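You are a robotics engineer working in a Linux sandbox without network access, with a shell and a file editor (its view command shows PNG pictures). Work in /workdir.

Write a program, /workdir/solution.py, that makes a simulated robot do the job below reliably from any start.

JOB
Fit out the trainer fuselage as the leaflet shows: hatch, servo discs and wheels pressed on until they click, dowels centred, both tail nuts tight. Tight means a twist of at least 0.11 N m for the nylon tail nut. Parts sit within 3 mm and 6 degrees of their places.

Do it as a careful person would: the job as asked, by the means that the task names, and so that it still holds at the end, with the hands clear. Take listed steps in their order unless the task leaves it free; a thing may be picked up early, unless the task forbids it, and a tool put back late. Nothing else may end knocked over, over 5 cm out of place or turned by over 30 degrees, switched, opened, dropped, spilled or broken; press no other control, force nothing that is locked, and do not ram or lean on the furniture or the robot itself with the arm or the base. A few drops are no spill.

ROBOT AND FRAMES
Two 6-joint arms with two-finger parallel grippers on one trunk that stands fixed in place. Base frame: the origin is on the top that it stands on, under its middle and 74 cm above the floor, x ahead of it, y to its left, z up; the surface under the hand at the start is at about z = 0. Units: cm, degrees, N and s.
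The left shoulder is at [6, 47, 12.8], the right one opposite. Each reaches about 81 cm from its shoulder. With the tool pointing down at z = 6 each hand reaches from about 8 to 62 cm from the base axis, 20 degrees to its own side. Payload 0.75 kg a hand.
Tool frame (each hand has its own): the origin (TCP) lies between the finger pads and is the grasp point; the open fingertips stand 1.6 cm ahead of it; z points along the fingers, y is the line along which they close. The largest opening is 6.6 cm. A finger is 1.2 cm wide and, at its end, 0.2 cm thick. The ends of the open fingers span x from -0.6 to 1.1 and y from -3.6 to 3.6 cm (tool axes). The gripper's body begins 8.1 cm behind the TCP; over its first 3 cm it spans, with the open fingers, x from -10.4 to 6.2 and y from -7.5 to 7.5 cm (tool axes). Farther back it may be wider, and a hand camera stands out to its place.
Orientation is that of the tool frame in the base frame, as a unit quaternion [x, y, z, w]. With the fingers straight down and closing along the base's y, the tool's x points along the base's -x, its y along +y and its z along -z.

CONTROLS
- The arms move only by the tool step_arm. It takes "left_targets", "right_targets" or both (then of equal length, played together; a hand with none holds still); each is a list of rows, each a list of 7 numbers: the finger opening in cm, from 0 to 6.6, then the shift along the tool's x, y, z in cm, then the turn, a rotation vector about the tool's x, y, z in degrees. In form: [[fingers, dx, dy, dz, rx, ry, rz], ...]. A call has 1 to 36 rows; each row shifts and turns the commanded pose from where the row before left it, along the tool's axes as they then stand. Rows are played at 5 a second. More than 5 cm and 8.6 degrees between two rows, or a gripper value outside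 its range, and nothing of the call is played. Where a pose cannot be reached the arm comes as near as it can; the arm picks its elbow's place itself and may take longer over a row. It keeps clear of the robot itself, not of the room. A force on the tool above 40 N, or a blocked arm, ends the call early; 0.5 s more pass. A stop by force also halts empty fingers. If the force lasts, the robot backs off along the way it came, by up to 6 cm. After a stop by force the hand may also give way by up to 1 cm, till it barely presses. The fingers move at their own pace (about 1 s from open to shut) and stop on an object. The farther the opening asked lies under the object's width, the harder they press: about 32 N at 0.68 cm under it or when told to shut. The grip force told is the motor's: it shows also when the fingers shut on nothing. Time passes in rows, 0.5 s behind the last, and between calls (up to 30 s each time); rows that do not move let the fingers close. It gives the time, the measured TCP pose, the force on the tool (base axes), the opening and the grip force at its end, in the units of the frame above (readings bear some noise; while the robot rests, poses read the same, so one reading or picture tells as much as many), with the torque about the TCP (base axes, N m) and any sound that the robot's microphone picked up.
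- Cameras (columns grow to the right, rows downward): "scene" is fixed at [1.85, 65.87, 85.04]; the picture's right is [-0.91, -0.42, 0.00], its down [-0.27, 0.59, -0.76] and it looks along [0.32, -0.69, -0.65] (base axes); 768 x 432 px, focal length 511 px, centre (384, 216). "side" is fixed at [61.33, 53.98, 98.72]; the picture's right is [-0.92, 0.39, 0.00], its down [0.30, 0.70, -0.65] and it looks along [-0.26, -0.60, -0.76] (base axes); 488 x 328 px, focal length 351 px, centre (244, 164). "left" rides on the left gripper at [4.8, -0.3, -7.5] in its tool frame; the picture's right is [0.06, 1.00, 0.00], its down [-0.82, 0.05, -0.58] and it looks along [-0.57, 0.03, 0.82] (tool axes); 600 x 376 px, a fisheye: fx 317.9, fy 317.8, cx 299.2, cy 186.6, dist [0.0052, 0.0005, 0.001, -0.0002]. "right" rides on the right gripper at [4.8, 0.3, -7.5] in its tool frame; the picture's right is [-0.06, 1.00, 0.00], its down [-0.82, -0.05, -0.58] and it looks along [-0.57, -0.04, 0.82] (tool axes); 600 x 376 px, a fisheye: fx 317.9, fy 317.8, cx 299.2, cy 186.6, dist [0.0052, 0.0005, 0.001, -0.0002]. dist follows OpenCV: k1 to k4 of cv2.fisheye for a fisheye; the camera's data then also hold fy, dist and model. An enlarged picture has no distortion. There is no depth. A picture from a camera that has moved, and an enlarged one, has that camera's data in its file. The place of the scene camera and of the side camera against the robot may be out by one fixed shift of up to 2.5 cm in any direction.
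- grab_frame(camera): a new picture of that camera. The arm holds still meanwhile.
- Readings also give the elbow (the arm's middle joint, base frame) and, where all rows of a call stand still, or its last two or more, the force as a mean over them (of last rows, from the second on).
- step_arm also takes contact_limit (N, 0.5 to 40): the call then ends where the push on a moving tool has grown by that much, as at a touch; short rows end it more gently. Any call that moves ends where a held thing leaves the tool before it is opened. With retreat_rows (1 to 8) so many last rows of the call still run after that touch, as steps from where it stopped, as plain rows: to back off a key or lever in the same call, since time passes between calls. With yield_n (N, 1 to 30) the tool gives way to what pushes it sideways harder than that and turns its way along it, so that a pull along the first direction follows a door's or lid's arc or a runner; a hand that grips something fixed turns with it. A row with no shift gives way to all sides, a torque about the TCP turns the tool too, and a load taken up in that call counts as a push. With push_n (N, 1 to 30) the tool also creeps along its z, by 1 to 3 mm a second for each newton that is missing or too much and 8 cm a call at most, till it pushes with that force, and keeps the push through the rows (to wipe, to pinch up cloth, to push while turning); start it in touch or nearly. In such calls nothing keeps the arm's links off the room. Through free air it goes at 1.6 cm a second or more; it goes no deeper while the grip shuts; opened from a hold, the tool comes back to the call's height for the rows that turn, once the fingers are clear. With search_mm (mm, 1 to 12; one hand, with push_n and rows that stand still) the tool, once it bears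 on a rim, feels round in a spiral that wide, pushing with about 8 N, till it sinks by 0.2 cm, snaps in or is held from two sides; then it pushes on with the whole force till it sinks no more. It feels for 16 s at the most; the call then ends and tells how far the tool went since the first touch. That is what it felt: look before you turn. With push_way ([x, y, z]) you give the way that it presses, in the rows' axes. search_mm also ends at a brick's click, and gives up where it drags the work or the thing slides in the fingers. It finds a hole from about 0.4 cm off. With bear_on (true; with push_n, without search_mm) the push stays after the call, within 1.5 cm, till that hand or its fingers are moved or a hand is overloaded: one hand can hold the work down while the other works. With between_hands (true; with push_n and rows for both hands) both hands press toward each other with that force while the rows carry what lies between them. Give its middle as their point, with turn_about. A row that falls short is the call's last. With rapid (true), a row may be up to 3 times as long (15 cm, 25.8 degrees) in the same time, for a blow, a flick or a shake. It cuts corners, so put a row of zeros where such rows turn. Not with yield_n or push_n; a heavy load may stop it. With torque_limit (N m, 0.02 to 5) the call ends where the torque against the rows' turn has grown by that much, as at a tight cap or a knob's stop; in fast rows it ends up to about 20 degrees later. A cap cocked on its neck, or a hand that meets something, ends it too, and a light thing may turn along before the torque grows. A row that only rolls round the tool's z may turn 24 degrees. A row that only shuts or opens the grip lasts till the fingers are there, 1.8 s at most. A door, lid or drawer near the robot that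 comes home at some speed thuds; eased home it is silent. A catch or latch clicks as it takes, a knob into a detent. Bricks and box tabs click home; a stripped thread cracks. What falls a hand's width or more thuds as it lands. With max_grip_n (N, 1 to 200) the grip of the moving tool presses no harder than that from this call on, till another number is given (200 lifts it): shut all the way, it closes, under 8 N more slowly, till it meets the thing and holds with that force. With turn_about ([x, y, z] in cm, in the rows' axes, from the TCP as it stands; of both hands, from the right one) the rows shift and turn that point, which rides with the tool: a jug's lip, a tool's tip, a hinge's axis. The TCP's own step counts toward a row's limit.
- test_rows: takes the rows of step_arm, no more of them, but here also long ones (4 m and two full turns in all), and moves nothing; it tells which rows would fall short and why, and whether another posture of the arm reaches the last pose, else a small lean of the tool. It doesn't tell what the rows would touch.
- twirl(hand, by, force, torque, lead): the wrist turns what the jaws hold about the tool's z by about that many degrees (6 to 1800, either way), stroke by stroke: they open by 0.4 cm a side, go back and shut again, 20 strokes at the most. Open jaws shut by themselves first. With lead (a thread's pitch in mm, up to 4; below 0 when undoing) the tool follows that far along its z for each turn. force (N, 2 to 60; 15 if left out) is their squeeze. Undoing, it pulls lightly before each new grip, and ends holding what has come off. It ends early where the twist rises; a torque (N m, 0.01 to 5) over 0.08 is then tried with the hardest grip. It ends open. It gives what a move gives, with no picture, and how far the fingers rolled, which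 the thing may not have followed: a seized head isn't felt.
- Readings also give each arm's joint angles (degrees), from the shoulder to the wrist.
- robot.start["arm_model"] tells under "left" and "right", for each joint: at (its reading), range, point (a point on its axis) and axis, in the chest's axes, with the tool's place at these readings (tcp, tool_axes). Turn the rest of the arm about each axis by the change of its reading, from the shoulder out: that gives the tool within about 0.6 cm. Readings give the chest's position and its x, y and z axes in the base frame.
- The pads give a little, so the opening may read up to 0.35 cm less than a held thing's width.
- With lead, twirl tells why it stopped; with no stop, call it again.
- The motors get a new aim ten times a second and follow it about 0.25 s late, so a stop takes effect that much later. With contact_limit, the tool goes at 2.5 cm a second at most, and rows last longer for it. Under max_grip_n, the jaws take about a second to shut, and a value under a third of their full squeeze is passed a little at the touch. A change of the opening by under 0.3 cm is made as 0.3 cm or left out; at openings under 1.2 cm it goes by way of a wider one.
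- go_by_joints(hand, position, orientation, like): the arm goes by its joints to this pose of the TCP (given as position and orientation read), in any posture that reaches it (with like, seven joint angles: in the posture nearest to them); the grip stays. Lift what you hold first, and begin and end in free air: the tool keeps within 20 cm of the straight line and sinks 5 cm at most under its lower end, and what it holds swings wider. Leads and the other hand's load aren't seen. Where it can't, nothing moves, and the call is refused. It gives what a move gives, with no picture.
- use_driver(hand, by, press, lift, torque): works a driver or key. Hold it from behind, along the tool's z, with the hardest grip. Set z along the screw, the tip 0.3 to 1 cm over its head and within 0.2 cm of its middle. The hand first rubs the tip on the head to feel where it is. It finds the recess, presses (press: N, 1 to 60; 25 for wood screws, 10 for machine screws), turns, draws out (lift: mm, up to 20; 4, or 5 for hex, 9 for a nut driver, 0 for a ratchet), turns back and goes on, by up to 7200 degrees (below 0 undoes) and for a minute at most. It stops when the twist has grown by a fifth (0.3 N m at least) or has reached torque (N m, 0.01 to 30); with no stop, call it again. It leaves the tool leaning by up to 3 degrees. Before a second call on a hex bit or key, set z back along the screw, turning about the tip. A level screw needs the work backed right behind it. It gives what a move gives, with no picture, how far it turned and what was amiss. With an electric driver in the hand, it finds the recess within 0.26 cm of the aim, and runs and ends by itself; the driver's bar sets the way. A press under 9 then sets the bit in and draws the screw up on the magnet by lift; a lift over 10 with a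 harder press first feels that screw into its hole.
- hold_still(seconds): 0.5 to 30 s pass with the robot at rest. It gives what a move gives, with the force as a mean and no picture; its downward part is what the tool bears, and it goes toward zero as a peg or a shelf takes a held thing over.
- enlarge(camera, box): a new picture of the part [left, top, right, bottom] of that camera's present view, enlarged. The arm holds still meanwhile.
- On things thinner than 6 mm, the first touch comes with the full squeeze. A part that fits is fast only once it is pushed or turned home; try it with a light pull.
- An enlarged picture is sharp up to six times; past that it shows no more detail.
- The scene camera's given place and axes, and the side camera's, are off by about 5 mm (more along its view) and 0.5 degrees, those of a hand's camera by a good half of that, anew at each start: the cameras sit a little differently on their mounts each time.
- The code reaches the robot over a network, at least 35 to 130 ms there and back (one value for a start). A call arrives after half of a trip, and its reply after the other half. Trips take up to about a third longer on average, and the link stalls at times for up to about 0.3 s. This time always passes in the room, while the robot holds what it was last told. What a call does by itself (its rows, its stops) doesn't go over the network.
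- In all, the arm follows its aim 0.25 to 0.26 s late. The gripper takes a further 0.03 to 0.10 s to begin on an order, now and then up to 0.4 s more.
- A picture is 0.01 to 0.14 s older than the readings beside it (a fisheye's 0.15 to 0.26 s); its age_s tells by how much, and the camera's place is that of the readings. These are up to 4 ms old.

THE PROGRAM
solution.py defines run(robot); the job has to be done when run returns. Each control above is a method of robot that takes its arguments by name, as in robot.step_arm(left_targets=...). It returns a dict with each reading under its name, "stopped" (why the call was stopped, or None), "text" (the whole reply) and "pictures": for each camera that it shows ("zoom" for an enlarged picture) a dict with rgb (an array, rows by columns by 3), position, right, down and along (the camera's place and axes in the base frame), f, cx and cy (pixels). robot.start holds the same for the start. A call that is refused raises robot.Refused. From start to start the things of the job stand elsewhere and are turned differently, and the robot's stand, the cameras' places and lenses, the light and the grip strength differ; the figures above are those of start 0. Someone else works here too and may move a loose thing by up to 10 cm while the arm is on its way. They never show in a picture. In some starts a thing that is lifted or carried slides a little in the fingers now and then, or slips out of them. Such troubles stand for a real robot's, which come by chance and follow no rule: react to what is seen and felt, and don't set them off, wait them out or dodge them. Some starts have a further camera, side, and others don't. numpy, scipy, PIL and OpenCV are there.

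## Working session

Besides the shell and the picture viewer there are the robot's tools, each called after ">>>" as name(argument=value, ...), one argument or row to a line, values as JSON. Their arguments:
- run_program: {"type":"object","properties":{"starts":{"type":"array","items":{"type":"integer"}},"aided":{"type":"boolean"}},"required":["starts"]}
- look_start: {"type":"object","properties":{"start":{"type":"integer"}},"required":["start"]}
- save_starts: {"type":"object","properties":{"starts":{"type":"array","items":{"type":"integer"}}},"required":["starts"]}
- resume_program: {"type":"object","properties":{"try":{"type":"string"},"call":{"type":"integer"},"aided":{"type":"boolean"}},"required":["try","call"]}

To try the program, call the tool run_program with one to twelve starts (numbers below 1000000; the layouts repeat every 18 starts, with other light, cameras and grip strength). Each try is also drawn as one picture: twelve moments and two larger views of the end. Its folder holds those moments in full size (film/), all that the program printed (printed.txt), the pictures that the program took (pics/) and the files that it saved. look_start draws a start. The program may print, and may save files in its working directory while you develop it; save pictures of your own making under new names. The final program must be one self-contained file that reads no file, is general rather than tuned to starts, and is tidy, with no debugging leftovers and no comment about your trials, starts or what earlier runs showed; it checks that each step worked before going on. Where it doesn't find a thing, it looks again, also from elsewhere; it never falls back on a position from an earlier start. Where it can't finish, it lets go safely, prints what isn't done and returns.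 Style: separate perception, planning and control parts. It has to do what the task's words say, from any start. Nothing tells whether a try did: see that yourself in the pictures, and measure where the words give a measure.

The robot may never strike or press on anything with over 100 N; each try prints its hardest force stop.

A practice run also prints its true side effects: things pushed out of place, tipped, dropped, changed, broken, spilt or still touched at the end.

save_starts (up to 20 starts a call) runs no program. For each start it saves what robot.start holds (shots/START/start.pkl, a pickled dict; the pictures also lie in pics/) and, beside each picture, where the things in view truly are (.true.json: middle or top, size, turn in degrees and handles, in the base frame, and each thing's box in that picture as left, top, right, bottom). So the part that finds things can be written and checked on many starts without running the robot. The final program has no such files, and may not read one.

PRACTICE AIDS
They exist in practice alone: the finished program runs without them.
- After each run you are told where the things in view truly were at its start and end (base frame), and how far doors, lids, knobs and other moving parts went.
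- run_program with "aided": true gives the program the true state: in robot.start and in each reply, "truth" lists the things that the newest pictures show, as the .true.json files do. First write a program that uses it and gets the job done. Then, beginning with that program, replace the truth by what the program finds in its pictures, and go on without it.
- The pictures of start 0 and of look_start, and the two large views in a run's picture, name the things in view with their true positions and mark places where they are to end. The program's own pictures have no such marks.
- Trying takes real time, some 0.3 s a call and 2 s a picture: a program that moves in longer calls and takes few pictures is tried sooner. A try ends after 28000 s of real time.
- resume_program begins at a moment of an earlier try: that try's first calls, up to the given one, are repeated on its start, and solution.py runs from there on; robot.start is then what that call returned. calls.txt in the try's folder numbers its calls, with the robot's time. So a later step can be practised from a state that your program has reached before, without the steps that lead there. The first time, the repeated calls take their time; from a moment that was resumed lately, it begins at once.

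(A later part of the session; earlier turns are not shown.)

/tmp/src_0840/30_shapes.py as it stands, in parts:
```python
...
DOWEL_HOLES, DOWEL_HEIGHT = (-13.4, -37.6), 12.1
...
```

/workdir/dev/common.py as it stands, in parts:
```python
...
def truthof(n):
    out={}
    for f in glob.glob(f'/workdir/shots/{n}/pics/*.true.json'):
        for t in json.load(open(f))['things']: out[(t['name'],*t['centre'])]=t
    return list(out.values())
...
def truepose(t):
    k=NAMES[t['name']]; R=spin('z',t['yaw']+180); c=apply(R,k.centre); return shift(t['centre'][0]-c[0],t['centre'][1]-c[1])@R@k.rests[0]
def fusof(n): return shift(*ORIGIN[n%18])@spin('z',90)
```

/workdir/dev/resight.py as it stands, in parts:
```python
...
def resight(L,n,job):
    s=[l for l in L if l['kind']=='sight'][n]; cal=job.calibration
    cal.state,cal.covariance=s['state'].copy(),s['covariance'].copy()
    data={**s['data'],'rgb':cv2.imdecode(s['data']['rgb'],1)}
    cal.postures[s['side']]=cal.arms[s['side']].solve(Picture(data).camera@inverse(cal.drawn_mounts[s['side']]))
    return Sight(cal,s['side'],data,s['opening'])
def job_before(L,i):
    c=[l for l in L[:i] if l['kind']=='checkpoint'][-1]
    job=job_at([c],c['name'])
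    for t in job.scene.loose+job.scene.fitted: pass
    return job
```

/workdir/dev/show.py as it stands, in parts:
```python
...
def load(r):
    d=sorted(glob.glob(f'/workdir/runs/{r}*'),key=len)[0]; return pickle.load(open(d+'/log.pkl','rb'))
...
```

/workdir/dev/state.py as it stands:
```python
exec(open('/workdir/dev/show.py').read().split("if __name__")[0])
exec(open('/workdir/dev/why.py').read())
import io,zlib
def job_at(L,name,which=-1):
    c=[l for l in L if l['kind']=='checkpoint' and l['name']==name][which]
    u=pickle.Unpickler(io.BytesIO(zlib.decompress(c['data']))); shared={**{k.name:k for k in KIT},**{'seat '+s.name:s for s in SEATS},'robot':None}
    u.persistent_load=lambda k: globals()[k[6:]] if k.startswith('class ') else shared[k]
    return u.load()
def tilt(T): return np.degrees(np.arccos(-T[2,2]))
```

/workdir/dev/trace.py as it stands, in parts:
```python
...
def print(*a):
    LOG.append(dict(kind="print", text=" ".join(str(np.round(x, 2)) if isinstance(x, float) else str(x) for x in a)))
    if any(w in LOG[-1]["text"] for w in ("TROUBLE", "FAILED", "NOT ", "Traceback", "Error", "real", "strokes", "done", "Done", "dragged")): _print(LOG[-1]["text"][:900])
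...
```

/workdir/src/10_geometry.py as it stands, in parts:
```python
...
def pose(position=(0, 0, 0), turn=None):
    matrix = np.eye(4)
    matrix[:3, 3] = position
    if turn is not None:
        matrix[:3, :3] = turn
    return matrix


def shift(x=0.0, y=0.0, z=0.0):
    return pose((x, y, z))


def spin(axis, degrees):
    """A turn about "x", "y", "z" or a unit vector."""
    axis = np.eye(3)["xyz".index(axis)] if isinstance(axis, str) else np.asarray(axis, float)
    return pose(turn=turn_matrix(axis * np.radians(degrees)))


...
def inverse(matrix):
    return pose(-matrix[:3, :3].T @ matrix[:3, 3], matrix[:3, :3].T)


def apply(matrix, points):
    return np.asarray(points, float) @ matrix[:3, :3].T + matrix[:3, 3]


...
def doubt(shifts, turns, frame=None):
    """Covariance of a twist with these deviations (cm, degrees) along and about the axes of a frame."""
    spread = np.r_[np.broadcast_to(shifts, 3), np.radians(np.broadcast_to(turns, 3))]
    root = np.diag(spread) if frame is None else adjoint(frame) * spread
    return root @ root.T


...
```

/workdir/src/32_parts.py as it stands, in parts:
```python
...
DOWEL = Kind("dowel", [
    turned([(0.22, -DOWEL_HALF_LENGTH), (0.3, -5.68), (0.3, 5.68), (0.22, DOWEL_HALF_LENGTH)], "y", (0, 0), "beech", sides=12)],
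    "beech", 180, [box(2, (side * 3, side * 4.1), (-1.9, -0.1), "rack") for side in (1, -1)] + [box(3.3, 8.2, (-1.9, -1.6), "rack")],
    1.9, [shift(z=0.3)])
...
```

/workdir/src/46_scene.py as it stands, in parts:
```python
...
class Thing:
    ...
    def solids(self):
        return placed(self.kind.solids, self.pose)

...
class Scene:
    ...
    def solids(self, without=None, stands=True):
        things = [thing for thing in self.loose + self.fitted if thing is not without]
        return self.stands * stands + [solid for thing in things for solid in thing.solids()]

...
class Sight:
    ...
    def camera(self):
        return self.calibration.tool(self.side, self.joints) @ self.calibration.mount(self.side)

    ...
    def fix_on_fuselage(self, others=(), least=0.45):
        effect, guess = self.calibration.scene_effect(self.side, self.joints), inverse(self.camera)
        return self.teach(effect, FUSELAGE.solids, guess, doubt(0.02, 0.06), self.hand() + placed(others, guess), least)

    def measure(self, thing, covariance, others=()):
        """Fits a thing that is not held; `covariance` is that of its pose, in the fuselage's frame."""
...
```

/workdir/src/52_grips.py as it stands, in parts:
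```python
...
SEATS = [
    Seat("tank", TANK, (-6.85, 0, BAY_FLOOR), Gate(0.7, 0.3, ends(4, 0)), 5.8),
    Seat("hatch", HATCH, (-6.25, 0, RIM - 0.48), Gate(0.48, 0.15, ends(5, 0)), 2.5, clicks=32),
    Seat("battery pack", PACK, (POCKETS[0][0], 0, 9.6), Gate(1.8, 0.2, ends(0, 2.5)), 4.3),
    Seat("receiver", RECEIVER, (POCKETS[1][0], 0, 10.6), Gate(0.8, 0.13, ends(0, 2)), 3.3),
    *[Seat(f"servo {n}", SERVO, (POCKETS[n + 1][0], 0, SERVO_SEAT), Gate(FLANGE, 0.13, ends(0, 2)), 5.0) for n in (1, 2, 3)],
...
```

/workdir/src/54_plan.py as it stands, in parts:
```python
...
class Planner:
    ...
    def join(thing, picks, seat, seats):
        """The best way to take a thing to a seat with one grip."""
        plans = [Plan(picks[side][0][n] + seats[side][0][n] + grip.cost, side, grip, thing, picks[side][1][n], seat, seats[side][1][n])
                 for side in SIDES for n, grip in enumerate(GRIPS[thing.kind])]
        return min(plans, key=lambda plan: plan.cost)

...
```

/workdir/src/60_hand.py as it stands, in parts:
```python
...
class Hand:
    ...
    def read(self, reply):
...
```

View /workdir/v/a.png

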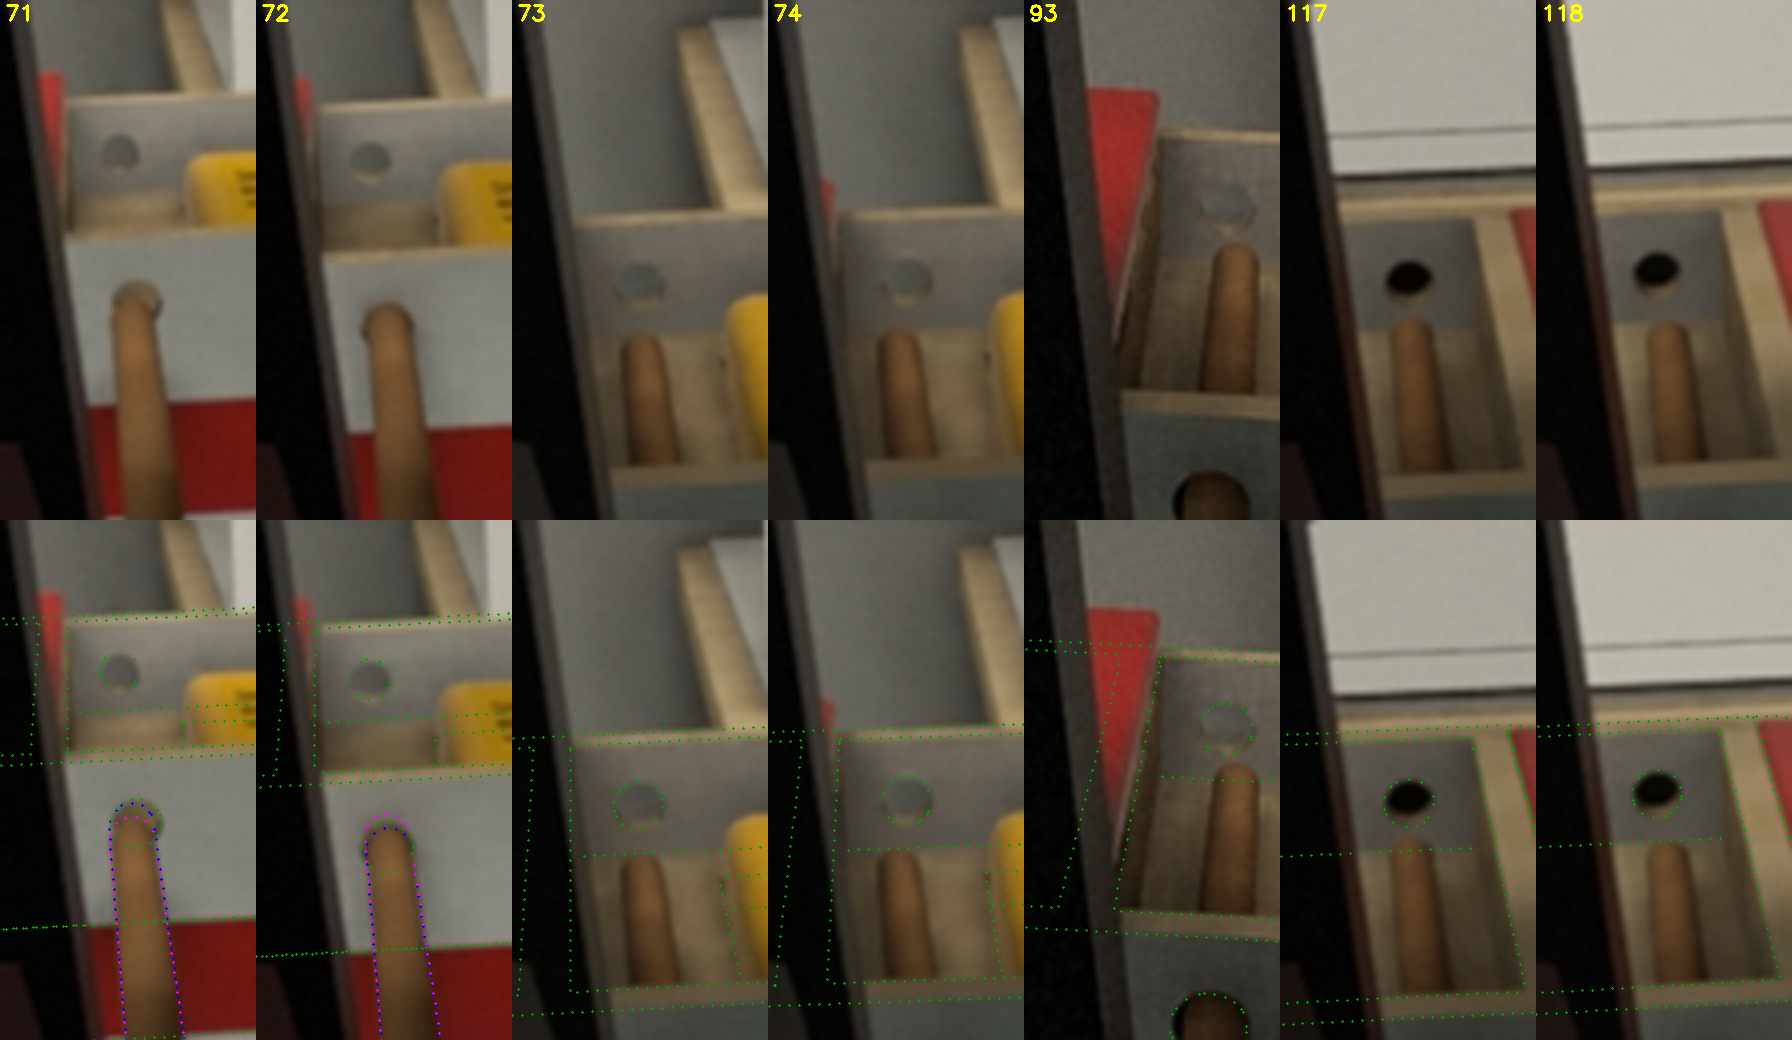

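```bash
cd /workdir && cat src/40_fit.py; cat dev/resight.py
```

```text
# ======================================================================================================
# PERCEPTION: fitting the outline of a shape to pictures
# ======================================================================================================
class Picture:
    """A distortion-free picture with its lens data and the camera's pose as it is read."""

    def __init__(self, data):
        self.rgb, self.f, self.centre = data["rgb"], float(data["f"]), np.array([data["cx"], data["cy"]]) - 0.5
        self.size = np.array(self.rgb.shape[1::-1])
        axes = Rotation.from_matrix(np.array([data["right"], data["down"], data["along"]]).T).as_matrix()
        self.camera = pose(data["position"], axes)
        self.levels = {}

    def project(self, points):
        return points[..., :2] / np.maximum(points[..., 2:], 1e-3) * self.f + self.centre

    def rays(self, pixels):
        return np.concatenate([(pixels - self.centre) / self.f, np.ones(pixels.shape[:-1] + (1,))], axis=-1)

    def contains(self, pixels, margin=0):
        return np.all((pixels >= margin) & (pixels <= self.size - 1 - margin), axis=-1)

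    def read(self, pixels, blur):
        """Colours at these pixels (rows x columns x 2) of the picture blurred by that much."""
        if blur not in self.levels:
            self.levels[blur] = cv2.GaussianBlur(self.rgb.astype(np.float32), (0, 0), blur)
        return cv2.remap(self.levels[blur], pixels.astype(np.float32), None, cv2.INTER_LINEAR, borderMode=cv2.BORDER_REPLICATE)


def tone(log_colours):
    """Log colours as brightness and two hue values, the hue weighted as the more dependable."""
    return log_colours @ np.array([[0.33, 0.9, 0.5], [0.34, -0.9, 0.5], [0.33, 0.0, -1.0]], np.float32)


class Outline:
    """Points on the visible edges of solids (given in the camera's frame), with the change of colour due at each."""

    def __init__(self, picture, solids, count, scale=1.0):
        ends, source = [np.zeros((0, 2, 3))], [np.zeros((0, 3), int)]
        for index, solid in enumerate(solids):
            if solid.traced:
                facing = (solid.planes[:, 3] > 0)[solid.sides]
                pairs = solid.ends[(facing[:, 0] != facing[:, 1]) | (solid.sharp & facing[:, 0])]
                ends.append(solid.points[pairs])
                source.append(np.c_[np.full(len(pairs), index), pairs])
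        ends, source = np.concatenate(ends), np.concatenate(source)
        low, high = self.clipped(picture, ends)
        along = ends[:, 1] - ends[:, 0]
        first, last = ends[:, 0] + low[:, None] * along, ends[:, 0] + high[:, None] * along
        chord = picture.project(last) - picture.project(first)
        length = np.linalg.norm(chord, axis=1) * (high > low)
        total = np.r_[0, np.cumsum(length)]
        marks = np.arange(1.0, total[-1], max(2.5 * scale, total[-1] / (3 * count)))
        edge = np.searchsorted(total, marks) - 1
        share = (marks - total[edge]) / length[edge]
        share = share * first[edge, 2] / (share * first[edge, 2] + (1 - share) * last[edge, 2])
        share = low[edge] + share * (high - low)[edge]
        points = ends[edge, 0] + share[:, None] * along[edge]
        pixels, normals = picture.project(points), unit(chord[edge] @ [[0, 1], [-1, 0]])
        rays = picture.rays(np.concatenate([pixels, pixels + 1.2 * scale * normals, pixels - 1.2 * scale * normals]))
        depth, paint, face = (np.array(np.split(a, 3)) for a in cast(solids, rays))
        depth = np.minimum(depth, 1e3)
        gap = np.abs(np.sum(face[1] * (rays[2 * len(points):] * depth[2][:, None] - points), axis=1))
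        crease = (np.sum(face[1] * face[2], axis=1) < 0.7) | (gap > 0.3)
        visible = (depth[0] > points[:, 2] - 0.04) & (depth[1:].min(0) > points[:, 2] - 0.5)
        keep = visible & ((paint[1] != paint[2]) | crease)
        change = tone(LOG_COLOURS[paint[1]] - LOG_COLOURS[paint[2]]) * [0.6, 1, 1]
        contrast = np.linalg.norm(change, axis=1)
        self.known = ((contrast > 0.12) & ~CHANGEABLE[paint[1]] & ~CHANGEABLE[paint[2]])[keep]
        self.weight = np.where(self.known, np.clip(0.5 + contrast[keep], 0, 1), 0.45)
        self.change, self.source, self.share = unit(change)[keep], source[edge][keep], share[keep]
        self.picture, self.points, self.pixels, self.normals = picture, points[keep], pixels[keep], normals[keep]

    @staticmethod
    def clipped(picture, ends):
        """The stretch of each edge that lies in the picture."""
        (left, top, _), (right, bottom, _) = picture.rays(np.array([[3.0, 3.0], picture.size - 4.0]))
        inside = ends @ np.array([[1, 0, -left], [-1, 0, right], [0, 1, -top], [0, -1, bottom]]).T
        slope = inside[:, 1] - inside[:, 0]
        slope[slope == 0] = 1e-12
        crossing = -inside[:, 0] / slope
        return np.where(slope > 0, crossing, 0).max(1).clip(0, 1), np.where(slope < 0, crossing, 1).min(1).clip(0, 1)

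    def gradient(self):
        """Pixels that each point moves across its edge, per centimetre along the camera's axes."""
        flat = self.normals * self.picture.f / self.points[:, 2:]
        return np.c_[flat, -np.sum(flat * self.points[:, :2], axis=1) / self.points[:, 2]]

    def jacobian(self):
        gradient = self.gradient()
        return np.c_[gradient, np.cross(self.points, gradient)]

    def response(self, reach, scale):
        """How much the picture looks like the due edge at whole steps of `scale` pixels to either side."""
        steps = np.arange(-reach - 1, reach + 2) * scale
        pixels = self.pixels[:, None] + steps[:, None] * self.normals[:, None]
        tangent = (self.normals @ [[0, 1], [-1, 0]])[:, None] * scale
        colours = sum(self.picture.read(pixels + side * tangent, 0.7 * scale) for side in (-1, 0, 1)) / 3
        rise = tone((colours[:, 2:] - colours[:, :-2]) / (colours[:, 1:-1].mean(2, keepdims=True) + 20))
        plain = tone(colours[:, 2:] - colours[:, :-2])
        signed = np.einsum("ijk,ik->ij", rise, self.change)
        size = np.linalg.norm(rise, axis=2)
        strength = np.where(self.known[:, None], np.maximum(signed, 0.12 * size), size)
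        sharpness = np.linalg.norm(plain, axis=2)
        return strength / (strength + 0.07) * self.picture.contains(pixels[:, 1:-1], 1), sharpness


class Evidence:
    """The edges found across an outline's points: for each point, the best few offsets and their scores."""

    def __init__(self, outline, reach, scale):
        score, sharpness = outline.response(reach, scale)
        middle, before, after = sharpness[:, 1:-1], sharpness[:, :-2], sharpness[:, 2:]
        peaks = np.where((middle >= before) & (middle > after), score[:, 1:-1], 0)
        peaks = np.clip((peaks - 0.15) / 0.7, 0, 1)
        order = np.argsort(-peaks, axis=1)[:, :8]
        take = lambda values: np.take_along_axis(values, order, 1)
        vertex = 0.5 * (take(before) - take(after)) / np.minimum(take(before + after - 2 * middle), -1e-6)
        self.offsets = (order + 1 - reach + vertex.clip(-0.5, 0.5)) * scale
        self.scores = take(peaks)

    def match(self, predicted, width):
        """For each point the edge that goes best with the predicted offset, and how well."""
        merit = self.scores * np.exp(-0.5 * ((self.offsets - predicted[:, None]) / width[:, None]) ** 2)
        best, rows = merit.argmax(1), np.arange(len(merit))
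        return self.offsets[rows, best], merit[rows, best]


class Fit:
    """A pose in the camera's frame, its covariance, and the share of the outline that the pictures bear out."""

    def __init__(self, found, covariance, quality=0.0, count=0, surprise=0.0):
        self.pose, self.covariance, self.quality, self.count, self.surprise = found, covariance, quality, count, surprise

    def spread(self, point):
        """Deviation of the place of a point of the shape, in centimetres."""
        return np.sqrt(np.trace(carried(self.covariance, shift(*-apply(self.pose, point)))[:3, :3]))


def search(design, evidence, weight, scale):
    """Promising starts, in units of the prior's deviations, from a grid over its most telling directions."""
    _, sizes, axes = np.linalg.svd(design, full_matrices=False)
    sizes = sizes / np.sqrt(len(design))
    step = 1.5 * scale
    while np.prod(2 * np.floor(2.8 * sizes / step) + 1) > 6000:
        step *= 1.15
    ticks = [np.arange(-n, n + 1) * step / max(size, 1e-9) for size in sizes for n in [int(2.8 * size / step)]]
    grid = np.array(list(itertools.product(*ticks))) @ axes
    grid = grid[np.sum(grid ** 2, axis=1) < 13]
    some = np.arange(0, len(design), 1 + len(design) // 300)
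    reach = int(np.abs(evidence.offsets).max() / scale) + 3
    offsets = np.arange(-reach, reach + 1) * scale
    field = (evidence.scores[some, :, None] * np.exp(-0.5 * ((evidence.offsets[some, :, None] - offsets) / step) ** 2)).max(1)
    cells = np.rint(grid @ design[some].T / scale).astype(int).clip(-reach, reach) + reach
    merit = field[np.arange(len(some)), cells] @ weight[some] / weight[some].sum() - 0.003 * np.sum(grid ** 2, axis=1)
    starts = []
    for index in np.argsort(-merit)[:200]:
        if len(starts) < 6 and all(np.sqrt(np.mean((design @ (grid[index] - s)) ** 2)) > 2 * step for s in starts):
            starts.append(grid[index])
    return starts, step


def settle(design, evidence, weight, start, prior_offset, widths, noise):
    """Robust least squares from a start; gives the step, its information matrix and each point's merit."""
    step = start
    for width in widths:
        offsets, merit = evidence.match(design @ step, width * np.ones(len(design)))
        share = weight * merit / noise ** 2
        information = design.T @ (design * share[:, None]) + np.eye(len(step))
        step = np.linalg.solve(information, design.T @ (share * offsets) - prior_offset)
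    return step, information, evidence.match(design @ step, widths[-1] * np.ones(len(design)))[1]


def fit(pictures, solids, guess, covariance, others=(), count=450):
    """Fits solids to pictures taken from one place. `guess` is their pose in the camera's frame, `covariance` that of
    a twist in that frame, and `others` are solids in that frame which may hide them or lie behind them."""
    values, vectors = np.linalg.eigh(covariance)
    root = vectors * np.sqrt(np.maximum(values, 1e-14))
    others = placed(others, np.eye(4), traced=False)
    found, state, left, result = guess, np.zeros(6), np.eye(6), Fit(guess, covariance)
    calm = 0
    for _ in range(9):
        scene = placed(solids, found) + others
        outlines = [o for o in (Outline(p, scene, count) for p in pictures) if len(o.points)]
        if sum(len(o.points) for o in outlines) < 15:
            return Fit(guess, covariance)
        design = np.vstack([o.jacobian() for o in outlines]) @ root
        motion = np.sqrt(np.mean(np.sum((design @ left) ** 2, axis=1)))
        scale = 1 if motion < 6 else 2 if motion < 20 else 3 if motion < 40 else 5
        reach = int(np.clip(3.2 * motion / scale + 4, 5, 60))
        parts = [Evidence(o, reach, scale) for o in outlines]
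        evidence, weight = parts[0], np.concatenate([o.weight for o in outlines])
        evidence.offsets, evidence.scores = np.vstack([e.offsets for e in parts]), np.vstack([e.scores for e in parts])
        noise = 0.35 * scale * np.sqrt(max(1.0, len(design) / 40))
        starts, width = search(design @ left, evidence, weight, scale) if motion > 2 else ([np.zeros(6)], 1.5)
        widths = np.geomspace(1.3 * width, 0.9 * scale, 7)
        trials = [settle(design, evidence, weight, left @ start, state, widths, noise) for start in starts]
        step, information, merit = max(trials, key=lambda t: t[2] @ weight / weight.sum() - 0.004 * np.sum((state + t[0]) ** 2))
        state = state + step
        found = twist_pose(root @ step) @ found
        moved = np.sqrt(np.mean((design @ step) ** 2))
        result = Fit(found, root @ np.linalg.inv(information) @ root.T, merit @ weight / weight.sum(), len(design), np.linalg.norm(state))
        calm = calm + 1 if scale == 1 and moved < 1.0 else 0
        if calm >= 2 or (calm and moved < 0.25):
            break
        left = left * min(0.6, max(0.3 * moved, 0.7 * scale) / max(motion, 1e-6))
    return result
exec(open('/workdir/dev/state.py').read())
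def resight(L,n,job):
    s=[l for l in L if l['kind']=='sight'][n]; cal=job.calibration
    cal.state,cal.covariance=s['state'].copy(),s['covariance'].copy()
    data={**s['data'],'rgb':cv2.imdecode(s['data']['rgb'],1)}
    cal.postures[s['side']]=cal.arms[s['side']].solve(Picture(data).camera@inverse(cal.drawn_mounts[s['side']]))
    return Sight(cal,s['side'],data,s['opening'])
def job_before(L,i):
    c=[l for l in L[:i] if l['kind']=='checkpoint'][-1]
    job=job_at([c],c['name'])
    for t in job.scene.loose+job.scene.fitted: pass
    return job
```

```bash
cd /workdir && cat > /tmp/th.py <<'EOF'
exec(open('/workdir/dev/resight.py').read())
ims=[]
for r in sys.argv[1:]:
    L=load(r)
    for i,l in enumerate(L):
        if l['kind']=='sight' and 'thread' in l['by']:
            n=l['number']; job=job_before(L,i); name=[c for c in L[:i] if c['kind']=='checkpoint'][-1]['name']; seat=[s for s in SEATS if s.name==name][0]
            res=[c['text'] for c in L[i:i+8] if c['kind']=='print' and c['text'].startswith('thread')]
            if not res or int(res[0].split()[1])>1: continue
            nxt=[k for k in range(i+1,len(L)) if L[k]['kind']=='sight'][0]
            scans=sum(c['kind']=='print' and 'scan' in c['text'] for c in L[i:nxt])
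            s=resight(L,n,job); job.calibration.state=L[nxt]['state'].copy() if 'thread' in L[nxt]['by'] else job.calibration.state
            s.fix_on_fuselage(job.scene.solids())
            h=[c for c in L[:i] if c['kind']=='fit' and c['name']=='dowel'][-1]
            where=s.camera@h['pose']
            if where[1,1]<0: where=where@spin('z',180)
            y=where[1,3]; guess=shift(y=y)@seat.pose
            cov=doubt([.03,.04,.03],[2.5,.01,1.5],shift(seat.pose[0,3],3.8,DOWEL_HEIGHT))
            f=s.measure(Thing(DOWEL,guess),cov,job.scene.solids([t for t in job.scene.loose if t.kind is DOWEL][0]))
            tip=lambda T: apply(T,(0,-5.8,0))-seat.pose[:3,3]
            print(r[4:],n,name[:5],'held tip',tip(where),'seen',tip(f.pose),f'q{f.quality:.2f} n{f.count}',res[0],'scans',scans,flush=True)
EOF
(python /tmp/th.py 031_start{19..24} > /tmp/o0 & python /tmp/th.py 031_start{25..30} > /tmp/o1; wait; cat /tmp/o0 /tmp/o1)
```

```text
start19 108 front held tip [ 0.08 -2.5   0.13] seen [-0.13 -2.53  0.16] q0.65 n44 thread 0 [ 0.05 -0.47 -0.05] scans 0
start19 109 front held tip [ 0.23 -2.4   0.11] seen [-0.07 -2.45  0.21] q0.67 n51 thread 1 [ 0.06 -0.55 -0.03] scans 0
start19 119 rear  held tip [-0.02 -2.71  0.2 ] seen [-0.03 -2.64  0.08] q0.64 n142 thread 0 [-0.01 -0.62 -0.05] scans 0
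start20 85 front held tip [-0.   -2.44 -0.17] seen [ 0.01 -2.4   0.08] q0.67 n111 thread 0 [-0.02 -0.36 -0.16] scans 24
start20 86 front held tip [-0.16 -2.38 -0.13] seen [-0.09 -2.35  0.11] q0.73 n109 thread 1 [-0.04 -0.37 -0.1 ] scans 24
start20 97 rear  held tip [ 0.06 -2.55  0.16] seen [ 0.05 -2.47 -0.02] q0.63 n131 thread 0 [ 0.03 -0.64 -0.04] scans 0
start21 76 front held tip [-0.04 -2.36  0.05] seen [-0.04 -2.37  0.02] q0.67 n99 thread 0 [-0.05 -0.26 -0.03] scans 2
start21 85 rear  held tip [-0.04 -2.59  0.09] seen [-0.06 -2.57  0.1 ] q0.62 n129 thread 0 [ 0.05 -0.28 -0.18] scans 1
start22 82 front held tip [ 0.05 -2.49  0.11] seen [-0.03 -2.46 -0.07] q0.70 n94 thread 0 [-0.01 -0.67  0.  ] scans 0
start22 90 rear  held tip [ 0.   -2.71  0.2 ] seen [ 0.   -2.7   0.33] q0.77 n106 thread 0 [ 0.05 -0.63 -0.02] scans 0
start23 77 front held tip [ 0.08 -2.55  0.41] seen [ 0.04 -2.61  0.07] q0.77 n99 thread 0 [ 0.05 -0.74  0.02] scans 0
start23 86 rear  held tip [-0.03 -2.7   0.71] seen [-0.06 -2.7   0.06] q0.82 n99 thread 0 [-0.03 -0.67 -0.02] scans 0
start24 77 front held tip [-0.21 -2.71  0.41] seen [-0.07 -2.74  0.37] q0.72 n107 thread 0 [-0.04 -0.61  0.07] scans 0
start25 73 front held tip [-0.02 -2.27 -0.05] seen [ 0.02 -2.17 -0.37] q0.66 n79 thread 0 [ 0.05 -0.15  0.03] scans 24
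start25 74 front held tip [ 0.12 -2.19 -0.08] seen [ 0.19 -2.18  0.14] q0.61 n95 thread 1 [ 0.05 -0.14 -0.05] scans 24
start25 93 front held tip [-0.05 -2.4  -0.01] seen [-0.16 -2.36 -0.23] q0.74 n89 thread 0 [-0.04 -0.04 -0.02] scans 24
start25 94 front held tip [-0.18 -2.34  0.03] seen [-0.15 -2.28 -0.3 ] q0.70 n85 thread 1 [-0.07 -0.05 -0.01] scans 24
start25 108 front held tip [ 0.07 -2.62  0.05] seen [ 0.01 -2.6  -0.01] q0.56 n127 thread 0 [-0.02 -0.61 -0.07] scans 0
start25 117 rear  held tip [ 0.01 -2.43 -0.08] seen [ 0.02 -2.45 -0.28] q0.71 n85 thread 0 [ 0.1  -0.26 -0.14] scans 24
start25 118 rear  held tip [-0.07 -2.16 -0.1 ] seen [-0.07 -2.15 -0.33] q0.73 n85 thread 1 [ 0.08 -0.31 -0.12] scans 24
start25 131 rear  held tip [ 0.01 -2.33  0.03] seen [ 0.03 -2.32  0.18] q0.61 n143 thread 0 [ 0.02 -0.72 -0.09] scans 0
start26 75 front held tip [-0.06 -2.56 -0.06] seen [-0.03 -2.55 -0.06] q0.76 n96 thread 0 [-0.1  -0.28 -0.05] scans 4
start26 85 rear  held tip [-0.06 -2.46  0.05] seen [-0.06 -2.43  0.11] q0.67 n130 thread 0 [-0.02 -0.64 -0.06] scans 0
start27 80 front held tip [ 0.07 -2.36 -0.2 ] seen [ 0.05 -2.34 -0.17] q0.70 n88 thread 0 [ 0.06 -0.28 -0.13] scans 2
start27 89 rear  held tip [ 0.05 -2.51 -0.09] seen [ 0.06 -2.47  0.44] q0.71 n110 thread 0 [-0.06 -0.47 -0.09] scans 0
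start28 76 front held tip [ 0.07 -2.65  0.13] seen [-0.15 -2.67  0.3 ] q0.73 n117 thread 0 [ 0.11 -0.59  0.02] scans 0
start28 84 rear  held tip [ 0.03 -2.43  0.01] seen [-0.   -2.43 -0.05] q0.77 n100 thread 0 [ 0.   -0.68  0.07] scans 0
start29 80 front held tip [ 0.06 -2.5   0.11] seen [ 0.04 -2.5  -0.05] q0.69 n88 thread 0 [-0.09 -0.56  0.03] scans 0
start29 88 rear  held tip [ 0.01 -2.34  0.  ] seen [-0.01 -2.38 -0.01] q0.70 n96 thread 0 [-0.05 -0.68 -0.02] scans 0
start30 79 front held tip [ 0.14 -2.79  0.28] seen [ 0.02 -2.82  0.34] q0.63 n113 thread 0 [ 0.   -0.64 -0.06] scans 0
start30 86 rear  held tip [ 0.08 -2.69  0.43] seen [ 0.04 -2.69  0.03] q0.66 n101 thread 0 [-0.03 -0.66  0.15] scans 0
```

```bash
cd /workdir && python dev/show.py 031_start24 700 745 | cut -c1-250; python dev/show.py 031_start24 p 80 81 82 83 84 85; tail -22 runs/031_start24/calls.txt | cut -c1-200; ls runs/031_start24 runs/031_start24/film
```

```text
700 t521.2 send cmd [81.42 39.02 69.58] aim [81.66 39.61 69.46] err [ 0.   -0.14  0.26 -0.16 -0.34  0.18] -++--+ bias [-0.1   0.11 -0.14] tip [-14.57  21.37   1.33]
701   homed [ 0.01 -0.05  0.  ]
702 t522.2 r take/grasp/set_fingers n1  tip [-14.59  21.39   1.3 ] lag [ 0.22  0.42  0.24  0.18 -0.05 -0.09] -++--+ F [-0.4 -0.4  2.2] o0.43  
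703 >> dowel grip miss [-0.   -0.02 -0.02] width -0.17 tilt 10.24 right 29.8
704 t523.8 r carry_out/trace/follow n5  tip [-14.62  21.31   4.72] lag [ 0.17  2.09  0.95 -0.12 -0.1   0.32] ---++- F [-0.7 -0.3 -3.7] o0.43  
706   fit s80 dowel q0.68 n137 s0.7 d [-0.01  0.05 -0.16] [1.35 0.08 0.14]
707   fit s80 dowel q0.71 n141 s0.9 d [-0.01 -0.16  0.  ] [-3.29 -0.26  0.37]
708 >> held 0.68 [ 0.05 -0.03  0.03  0.05  1.35 -0.15]
709 t528.9 r go/travel/follow n20  tip [-37.61  16.47  11.61] lag [ 0.02  1.26 -0.06  0.08  0.03 -0.48] --++++ F [ 1.3  3.4 -0.2] o0.43  
711   fit s81 dowel q0.72 n137 s0.8 d [ 0.01 -0.05  0.18] [-1.42 -0.06 -0.02]
712   fit s81 dowel q0.73 n139 s0.4 d [ 0.01 -0.1   0.17] [-2.16 -0.03 -0.  ]
713 >> held 0.72 [-0.07  0.01 -0.04 -0.06 -1.42  0.03]
714   fit s81 fuselage q0.93 n116 s1.3 d [-0.03 -0.05 -0.06] [-0.03 -0.03 -0.13]
715 t530.0 send cmd [ 64.58  -7.38 117.13] aim [ 64.82  -7.08 117.94] err [ 0.21 -0.12  0.16 -0.03 -0.07  0.18] -+-++- bias [-0.1   0.11 -0.14] tip [-37.75  16.53  11.57]
716 t530.7 send cmd [ 63.59  -6.89 116.57] aim [ 63.98  -6.67 117.5 ] err [ 0.01  0.19 -0.07 -0.08 -0.1  -0.03] -+-+-- bias [ 0.05  0.03 -0.03] tip [-37.65  15.9   11.52]
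717 t531.9 send cmd [ 62.83  -6.71 116.22] aim [ 63.23  -6.29 117.08] err [ 0.02 -0.15  0.19 -0.01 -0.38 -0.07] -+-+-- bias [ 0.07  0.23 -0.1 ] tip [-37.61  15.51  11.58]
718 >> rear dowel TROUBLE it slipped out of the fingers at [-37.61  10.42  12.12] from [-16.41  16.64   1.84]
719 t532.6 send cmd [ 62.84  -6.86 116.41] aim [ 63.25  -6.44 117.27] err [ 0.02 -0.02 -0.    0.    0.02  0.01] -+-+-- bias [ 0.07  0.23 -0.1 ] tip [-37.61  15.52  11.59]
720 t533.6 r recover/let_go/set_fingers n1  tip [-37.58  15.5   11.6 ] lag [ 0.38  0.4   0.83 -0.12  0.2   0.34] -+-+-- F [-2.7 -3.1 -1.5] o1.3  
721 t535.2 r back_off/trace/follow n5  tip [-37.65  16.24  15.65] lag [-0.38  1.23  0.79  0.02  0.19 -0.  ] +--++- F [ 0.1  0.  -3.2] o1.3  
722 t538.8 r go/travel/follow n13  tip [-38.2   10.79  29.29] lag [ 0.13  0.01  1.33  0.03 -0.36  0.09] -+-++- F [-3.3 -2.4 -4.4] o6.58  
724   fit s82 fuselage q0.75 n515 s1.2 d [-0.02  0.06  0.03] [ 0.04 -0.05  0.13]
725   fit s82 tail nut q0.68 n86 s1.0 d [ 0.07  0.03 -0.04] [-0.14  0.15  0.  ]
726 t542.6 r go/travel/follow n8  tip [-38.17  15.81  27.58] lag [-0.27  0.11  1.4  -0.16 -0.65 -0.09] ++-++- F [-2.1 -3.8 -4. ] o6.58  
728   fit s83 fuselage q0.84 n558 s0.8 d [0.02 0.01 0.  ] [-0.04 -0.03  0.08]
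729   fit s83 tail nut q0.69 n45 s0.8 d [ 0.09  0.01 -0.03] [-0.02  0.13  0.  ]
730   fit s83 tail nut q0.83 n59 s1.1 d [ 0.09 -0.01 -0.05] [-0.04  0.06  0.01]
731 t546.3 r go/travel/follow n9  tip [-26.57  22.29  29.28] lag [-0.13  0.53  0.78 -0.12  0.48 -0.1 ] ++-+-+ F [-1.  -5.4 -3.4] o6.58  
733   fit s84 fuselage q0.89 n495 s0.8 d [-0.02  0.01 -0.03] [-0.05 -0.03 -0.  ]
734 t553.5 r go/travel/follow n24  tip [-65.09   9.6   28.97] lag [ 0.32  0.86  0.04 -0.1  -0.05  0.03] --++++ F [3.5 0.9 3.6] o6.58  
736   fit s85 fuselage q0.82 n466 s1.5 d [ 0.1  -0.01 -0.02] [0.01 0.04 0.11]
737   fit s85 tailplane q0.94 n455 s0.6 d [0.02 0.11 0.01] [ 0.03  0.09 -0.06]
738   fit s85 tail nut q0.81 n60 s0.7 d [ 0.07  0.06 -0.02] [-0.14  0.01  0.01]
739   fit s85 tail nut q0.69 n36 s0.4 d [0.04 0.07 0.  ] [-0.03 -0.01 -0.  ]
740 >> rear dowel NOT SEATED
741 >> Stopped at the rear dowel: no grip reaches both the part and its place. Not done: rear dowel, tailplane, fin, left tail nut, right tail nut, right wheel, left wheel.
742 t558.0 r go/travel/follow n9  tip [-58.48  12.58  28.14] lag [-0.45  0.44  0.16 -0.06  0.12 -0.12] +-++-+ F [2.8 0.2 2.4] o6.58  
743 >> real 788 cpu 81
352 520.4 s go_by_joints
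353 521.2 s go_by_joints
354 522.2 s step_arm
355 523.8 s step_arm
356 523.9 s enlarge
357 528.9 s step_arm
358 528.9 s enlarge
359 530.0 s go_by_joints
360 530.7 s go_by_joints
361 531.9 s go_by_joints
362 532.6 s go_by_joints
363 533.6 s step_arm
364 535.2 s step_arm
365 538.8 s step_arm
366 538.9 s enlarge
367 542.6 s step_arm
368 542.6 s enlarge
369 546.3 s step_arm
370 546.3 s enlarge
371 553.5 s step_arm
372 553.5 s enlarge
373 558.0 s step_arm
runs/031_start24:
calls.txt
film
film.png
log.pkl
pics
printed.txt
solution.py

runs/031_start24/film:
00_0s.png
01_32s.png
02_51s.png
03_105s.png
04_137s.png
05_164s.png
06_207s.png
07_246s.png
08_314s.png
09_395s.png
10_471s.png
11_558s.png
```

View /workdir/v/a.png

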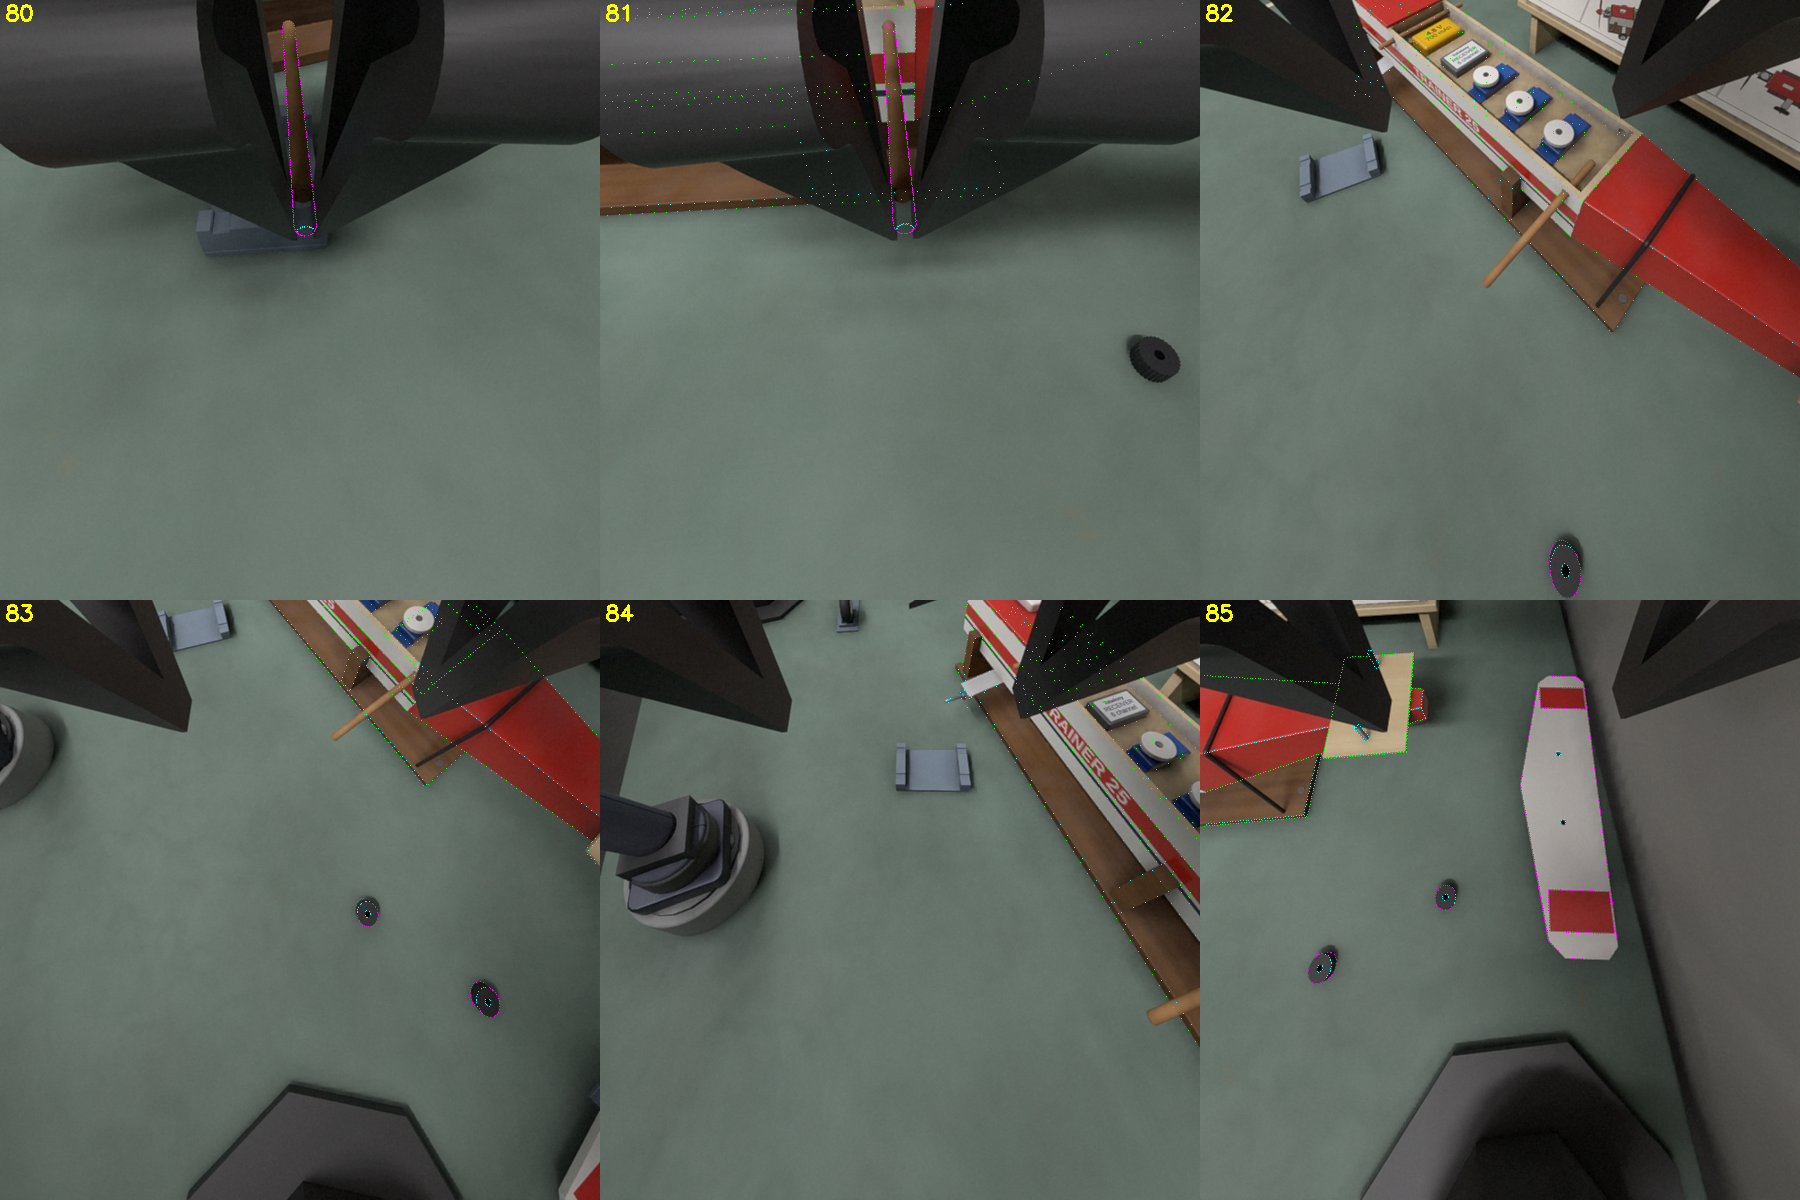

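```bash
cd /workdir && python dev/show.py 031_start24 684 700 | cut -c1-200 | grep -v "send\|homed"; cat > /tmp/d1.py <<'EOF'
exec(open('/workdir/dev/resight.py').read())
for n in range(19,31):
    L=load(f'031_start{n}'); job=job_at(L,'tank',0); k=n%18
    tr=[(inverse(fusof(k))@truepose(t))[:3,3] for t in truthof(k) if 'dowel' in t['name']]
    o=[]
    for t in job.scene.loose:
        if t.kind is DOWEL:
            e=min((t.pose[:3,3]-p for p in tr),key=np.linalg.norm); o.append(str(e@t.pose[:3,:3]))
    o.append('| located')
    for i,l in enumerate(L):
        if l['kind']=='fit' and l['name']=='dowel' and 'locate' in l['by']:
            s=[x for x in L if x['kind']=='sight'][l['sight']]; P=s['camera']@l['pose']
            e=min((P[:3,3]-p for p in tr),key=np.linalg.norm); o.append(f"s{l['sight']}"+str(e@P[:3,:3])+f"q{l['quality']:.2f}")
    print(n,' '.join(o))
EOF
python /tmp/d1.py; python dev/show.py 031_start24 p 71 79
```

```text
684   fit s78 fuselage q0.91 n437 s1.1 d [0.   0.03 0.04] [-0.03 -0.03 -0.01]
685   fit s78 dowel q0.54 n114 s1.4 d [-0.02  0.06 -0.03] [ 0.41 -0.01  0.21]
686 >> front dowel seen 0.54 short, aside 0.1 0.03 angle 0.46
687 == rear dowel call 345
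688 t509.2 l go/travel/follow n26  tip [29.88 11.54 28.01] lag [-0.46  0.52  0.22  0.35 -0.29 -0.42] +-+-++ F [ 2.6 -1.6  3. ] o1.34  
689 t517.1 r go/travel/follow n34  tip [-14.35  22.62   4.46] lag [-0.3   0.43  1.21  0.26 -0.05 -0.34] ++---+ F [-0.6 -7.9  0.1] o2.23  
691   fit s79 dowel q0.73 n164 s1.7 d [ 0.12 -0.57 -0.05] [-0.27  0.01 -0.02]
19 [-0.09  0.   -0.03] [-0.09 -0.04 -0.04] | located s76[ 0.03 -0.11 -0.12]q0.90 s93[-0.13 -0.31 -0.28]q0.91 s103[-0.13 -0.35 -0.15]q0.90 s113[-0.4  -0.24 -0.16]q0.88
20 [-0.01  0.04 -0.  ] [ 0.03 -0.02 -0.09] | located s79[ 0.04 -0.2  -0.17]q0.91 s90[ 0.17 -0.11 -0.15]q0.89
21 [-0.11  0.06 -0.05] [-0.1  -0.01 -0.05] | located s71[ 0.1   0.01 -0.18]q0.91 s80[ 0.32 -0.27 -0.11]q0.94
22 [ 0.19 -0.26 -0.02] [-0.08 -0.02 -0.  ] | located s73[ 0.   -0.05 -0.11]q0.90 s84[-0.04 -0.09 -0.08]q0.93
23 [-0.05 -0.03 -0.05] [-0.13  0.1  -0.01] | located s70[ 0.01 -0.05 -0.09]q0.91 s79[ 0.01 -0.14 -0.12]q0.90
24 [-0.09  1.58 -0.01] [-0.09 -0.03 -0.05] | located s71[-0.13 -0.13 -0.11]q0.92 s79[ 0.03  1.02 -0.05]q0.73
25 [-0.06  0.05 -0.04] [-0.05  0.07 -0.05] | located s68[ 0.06 -0.1  -0.06]q0.92 s82[ 0.04  0.27 -0.14]q0.93 s102[ 0.07  0.44 -0.08]q0.88 s112[ 0.03 -0.12 -0.09]q0.91 s126[-0.12  0.19 -0.13]q0.92
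26 [-0.06  0.01 -0.06] [-0.05  0.04 -0.06] | located s70[-0.03 -0.11 -0.03]q0.92 s79[ 0.26 -0.07 -0.14]q0.93
27 [-0.07 -2.21 -0.02] [-0.12  0.11 -0.04] | located s73[ 0.05 -0.15 -0.13]q0.86 s84[-0.01 -0.65 -0.22]q0.85
28 [-0.01  0.02 -0.05] [-0.07  0.05 -0.06] | located s71[ 0.01 -0.01 -0.09]q0.90 s78[-0.1  -0.05 -0.09]q0.90
29 [-0.1   0.04 -0.06] [-0.1   0.03 -0.06] | located s74[ 0.02 -0.06 -0.11]q0.91 s82[-0.05 -0.13 -0.13]q0.91
30 [-0.03  0.02 -0.06] [-0.07  0.02 -0.04] | located s72[ 0.04 -0.25 -0.09]q0.91 s81[-0.19 -0.15 -0.12]q0.92
```

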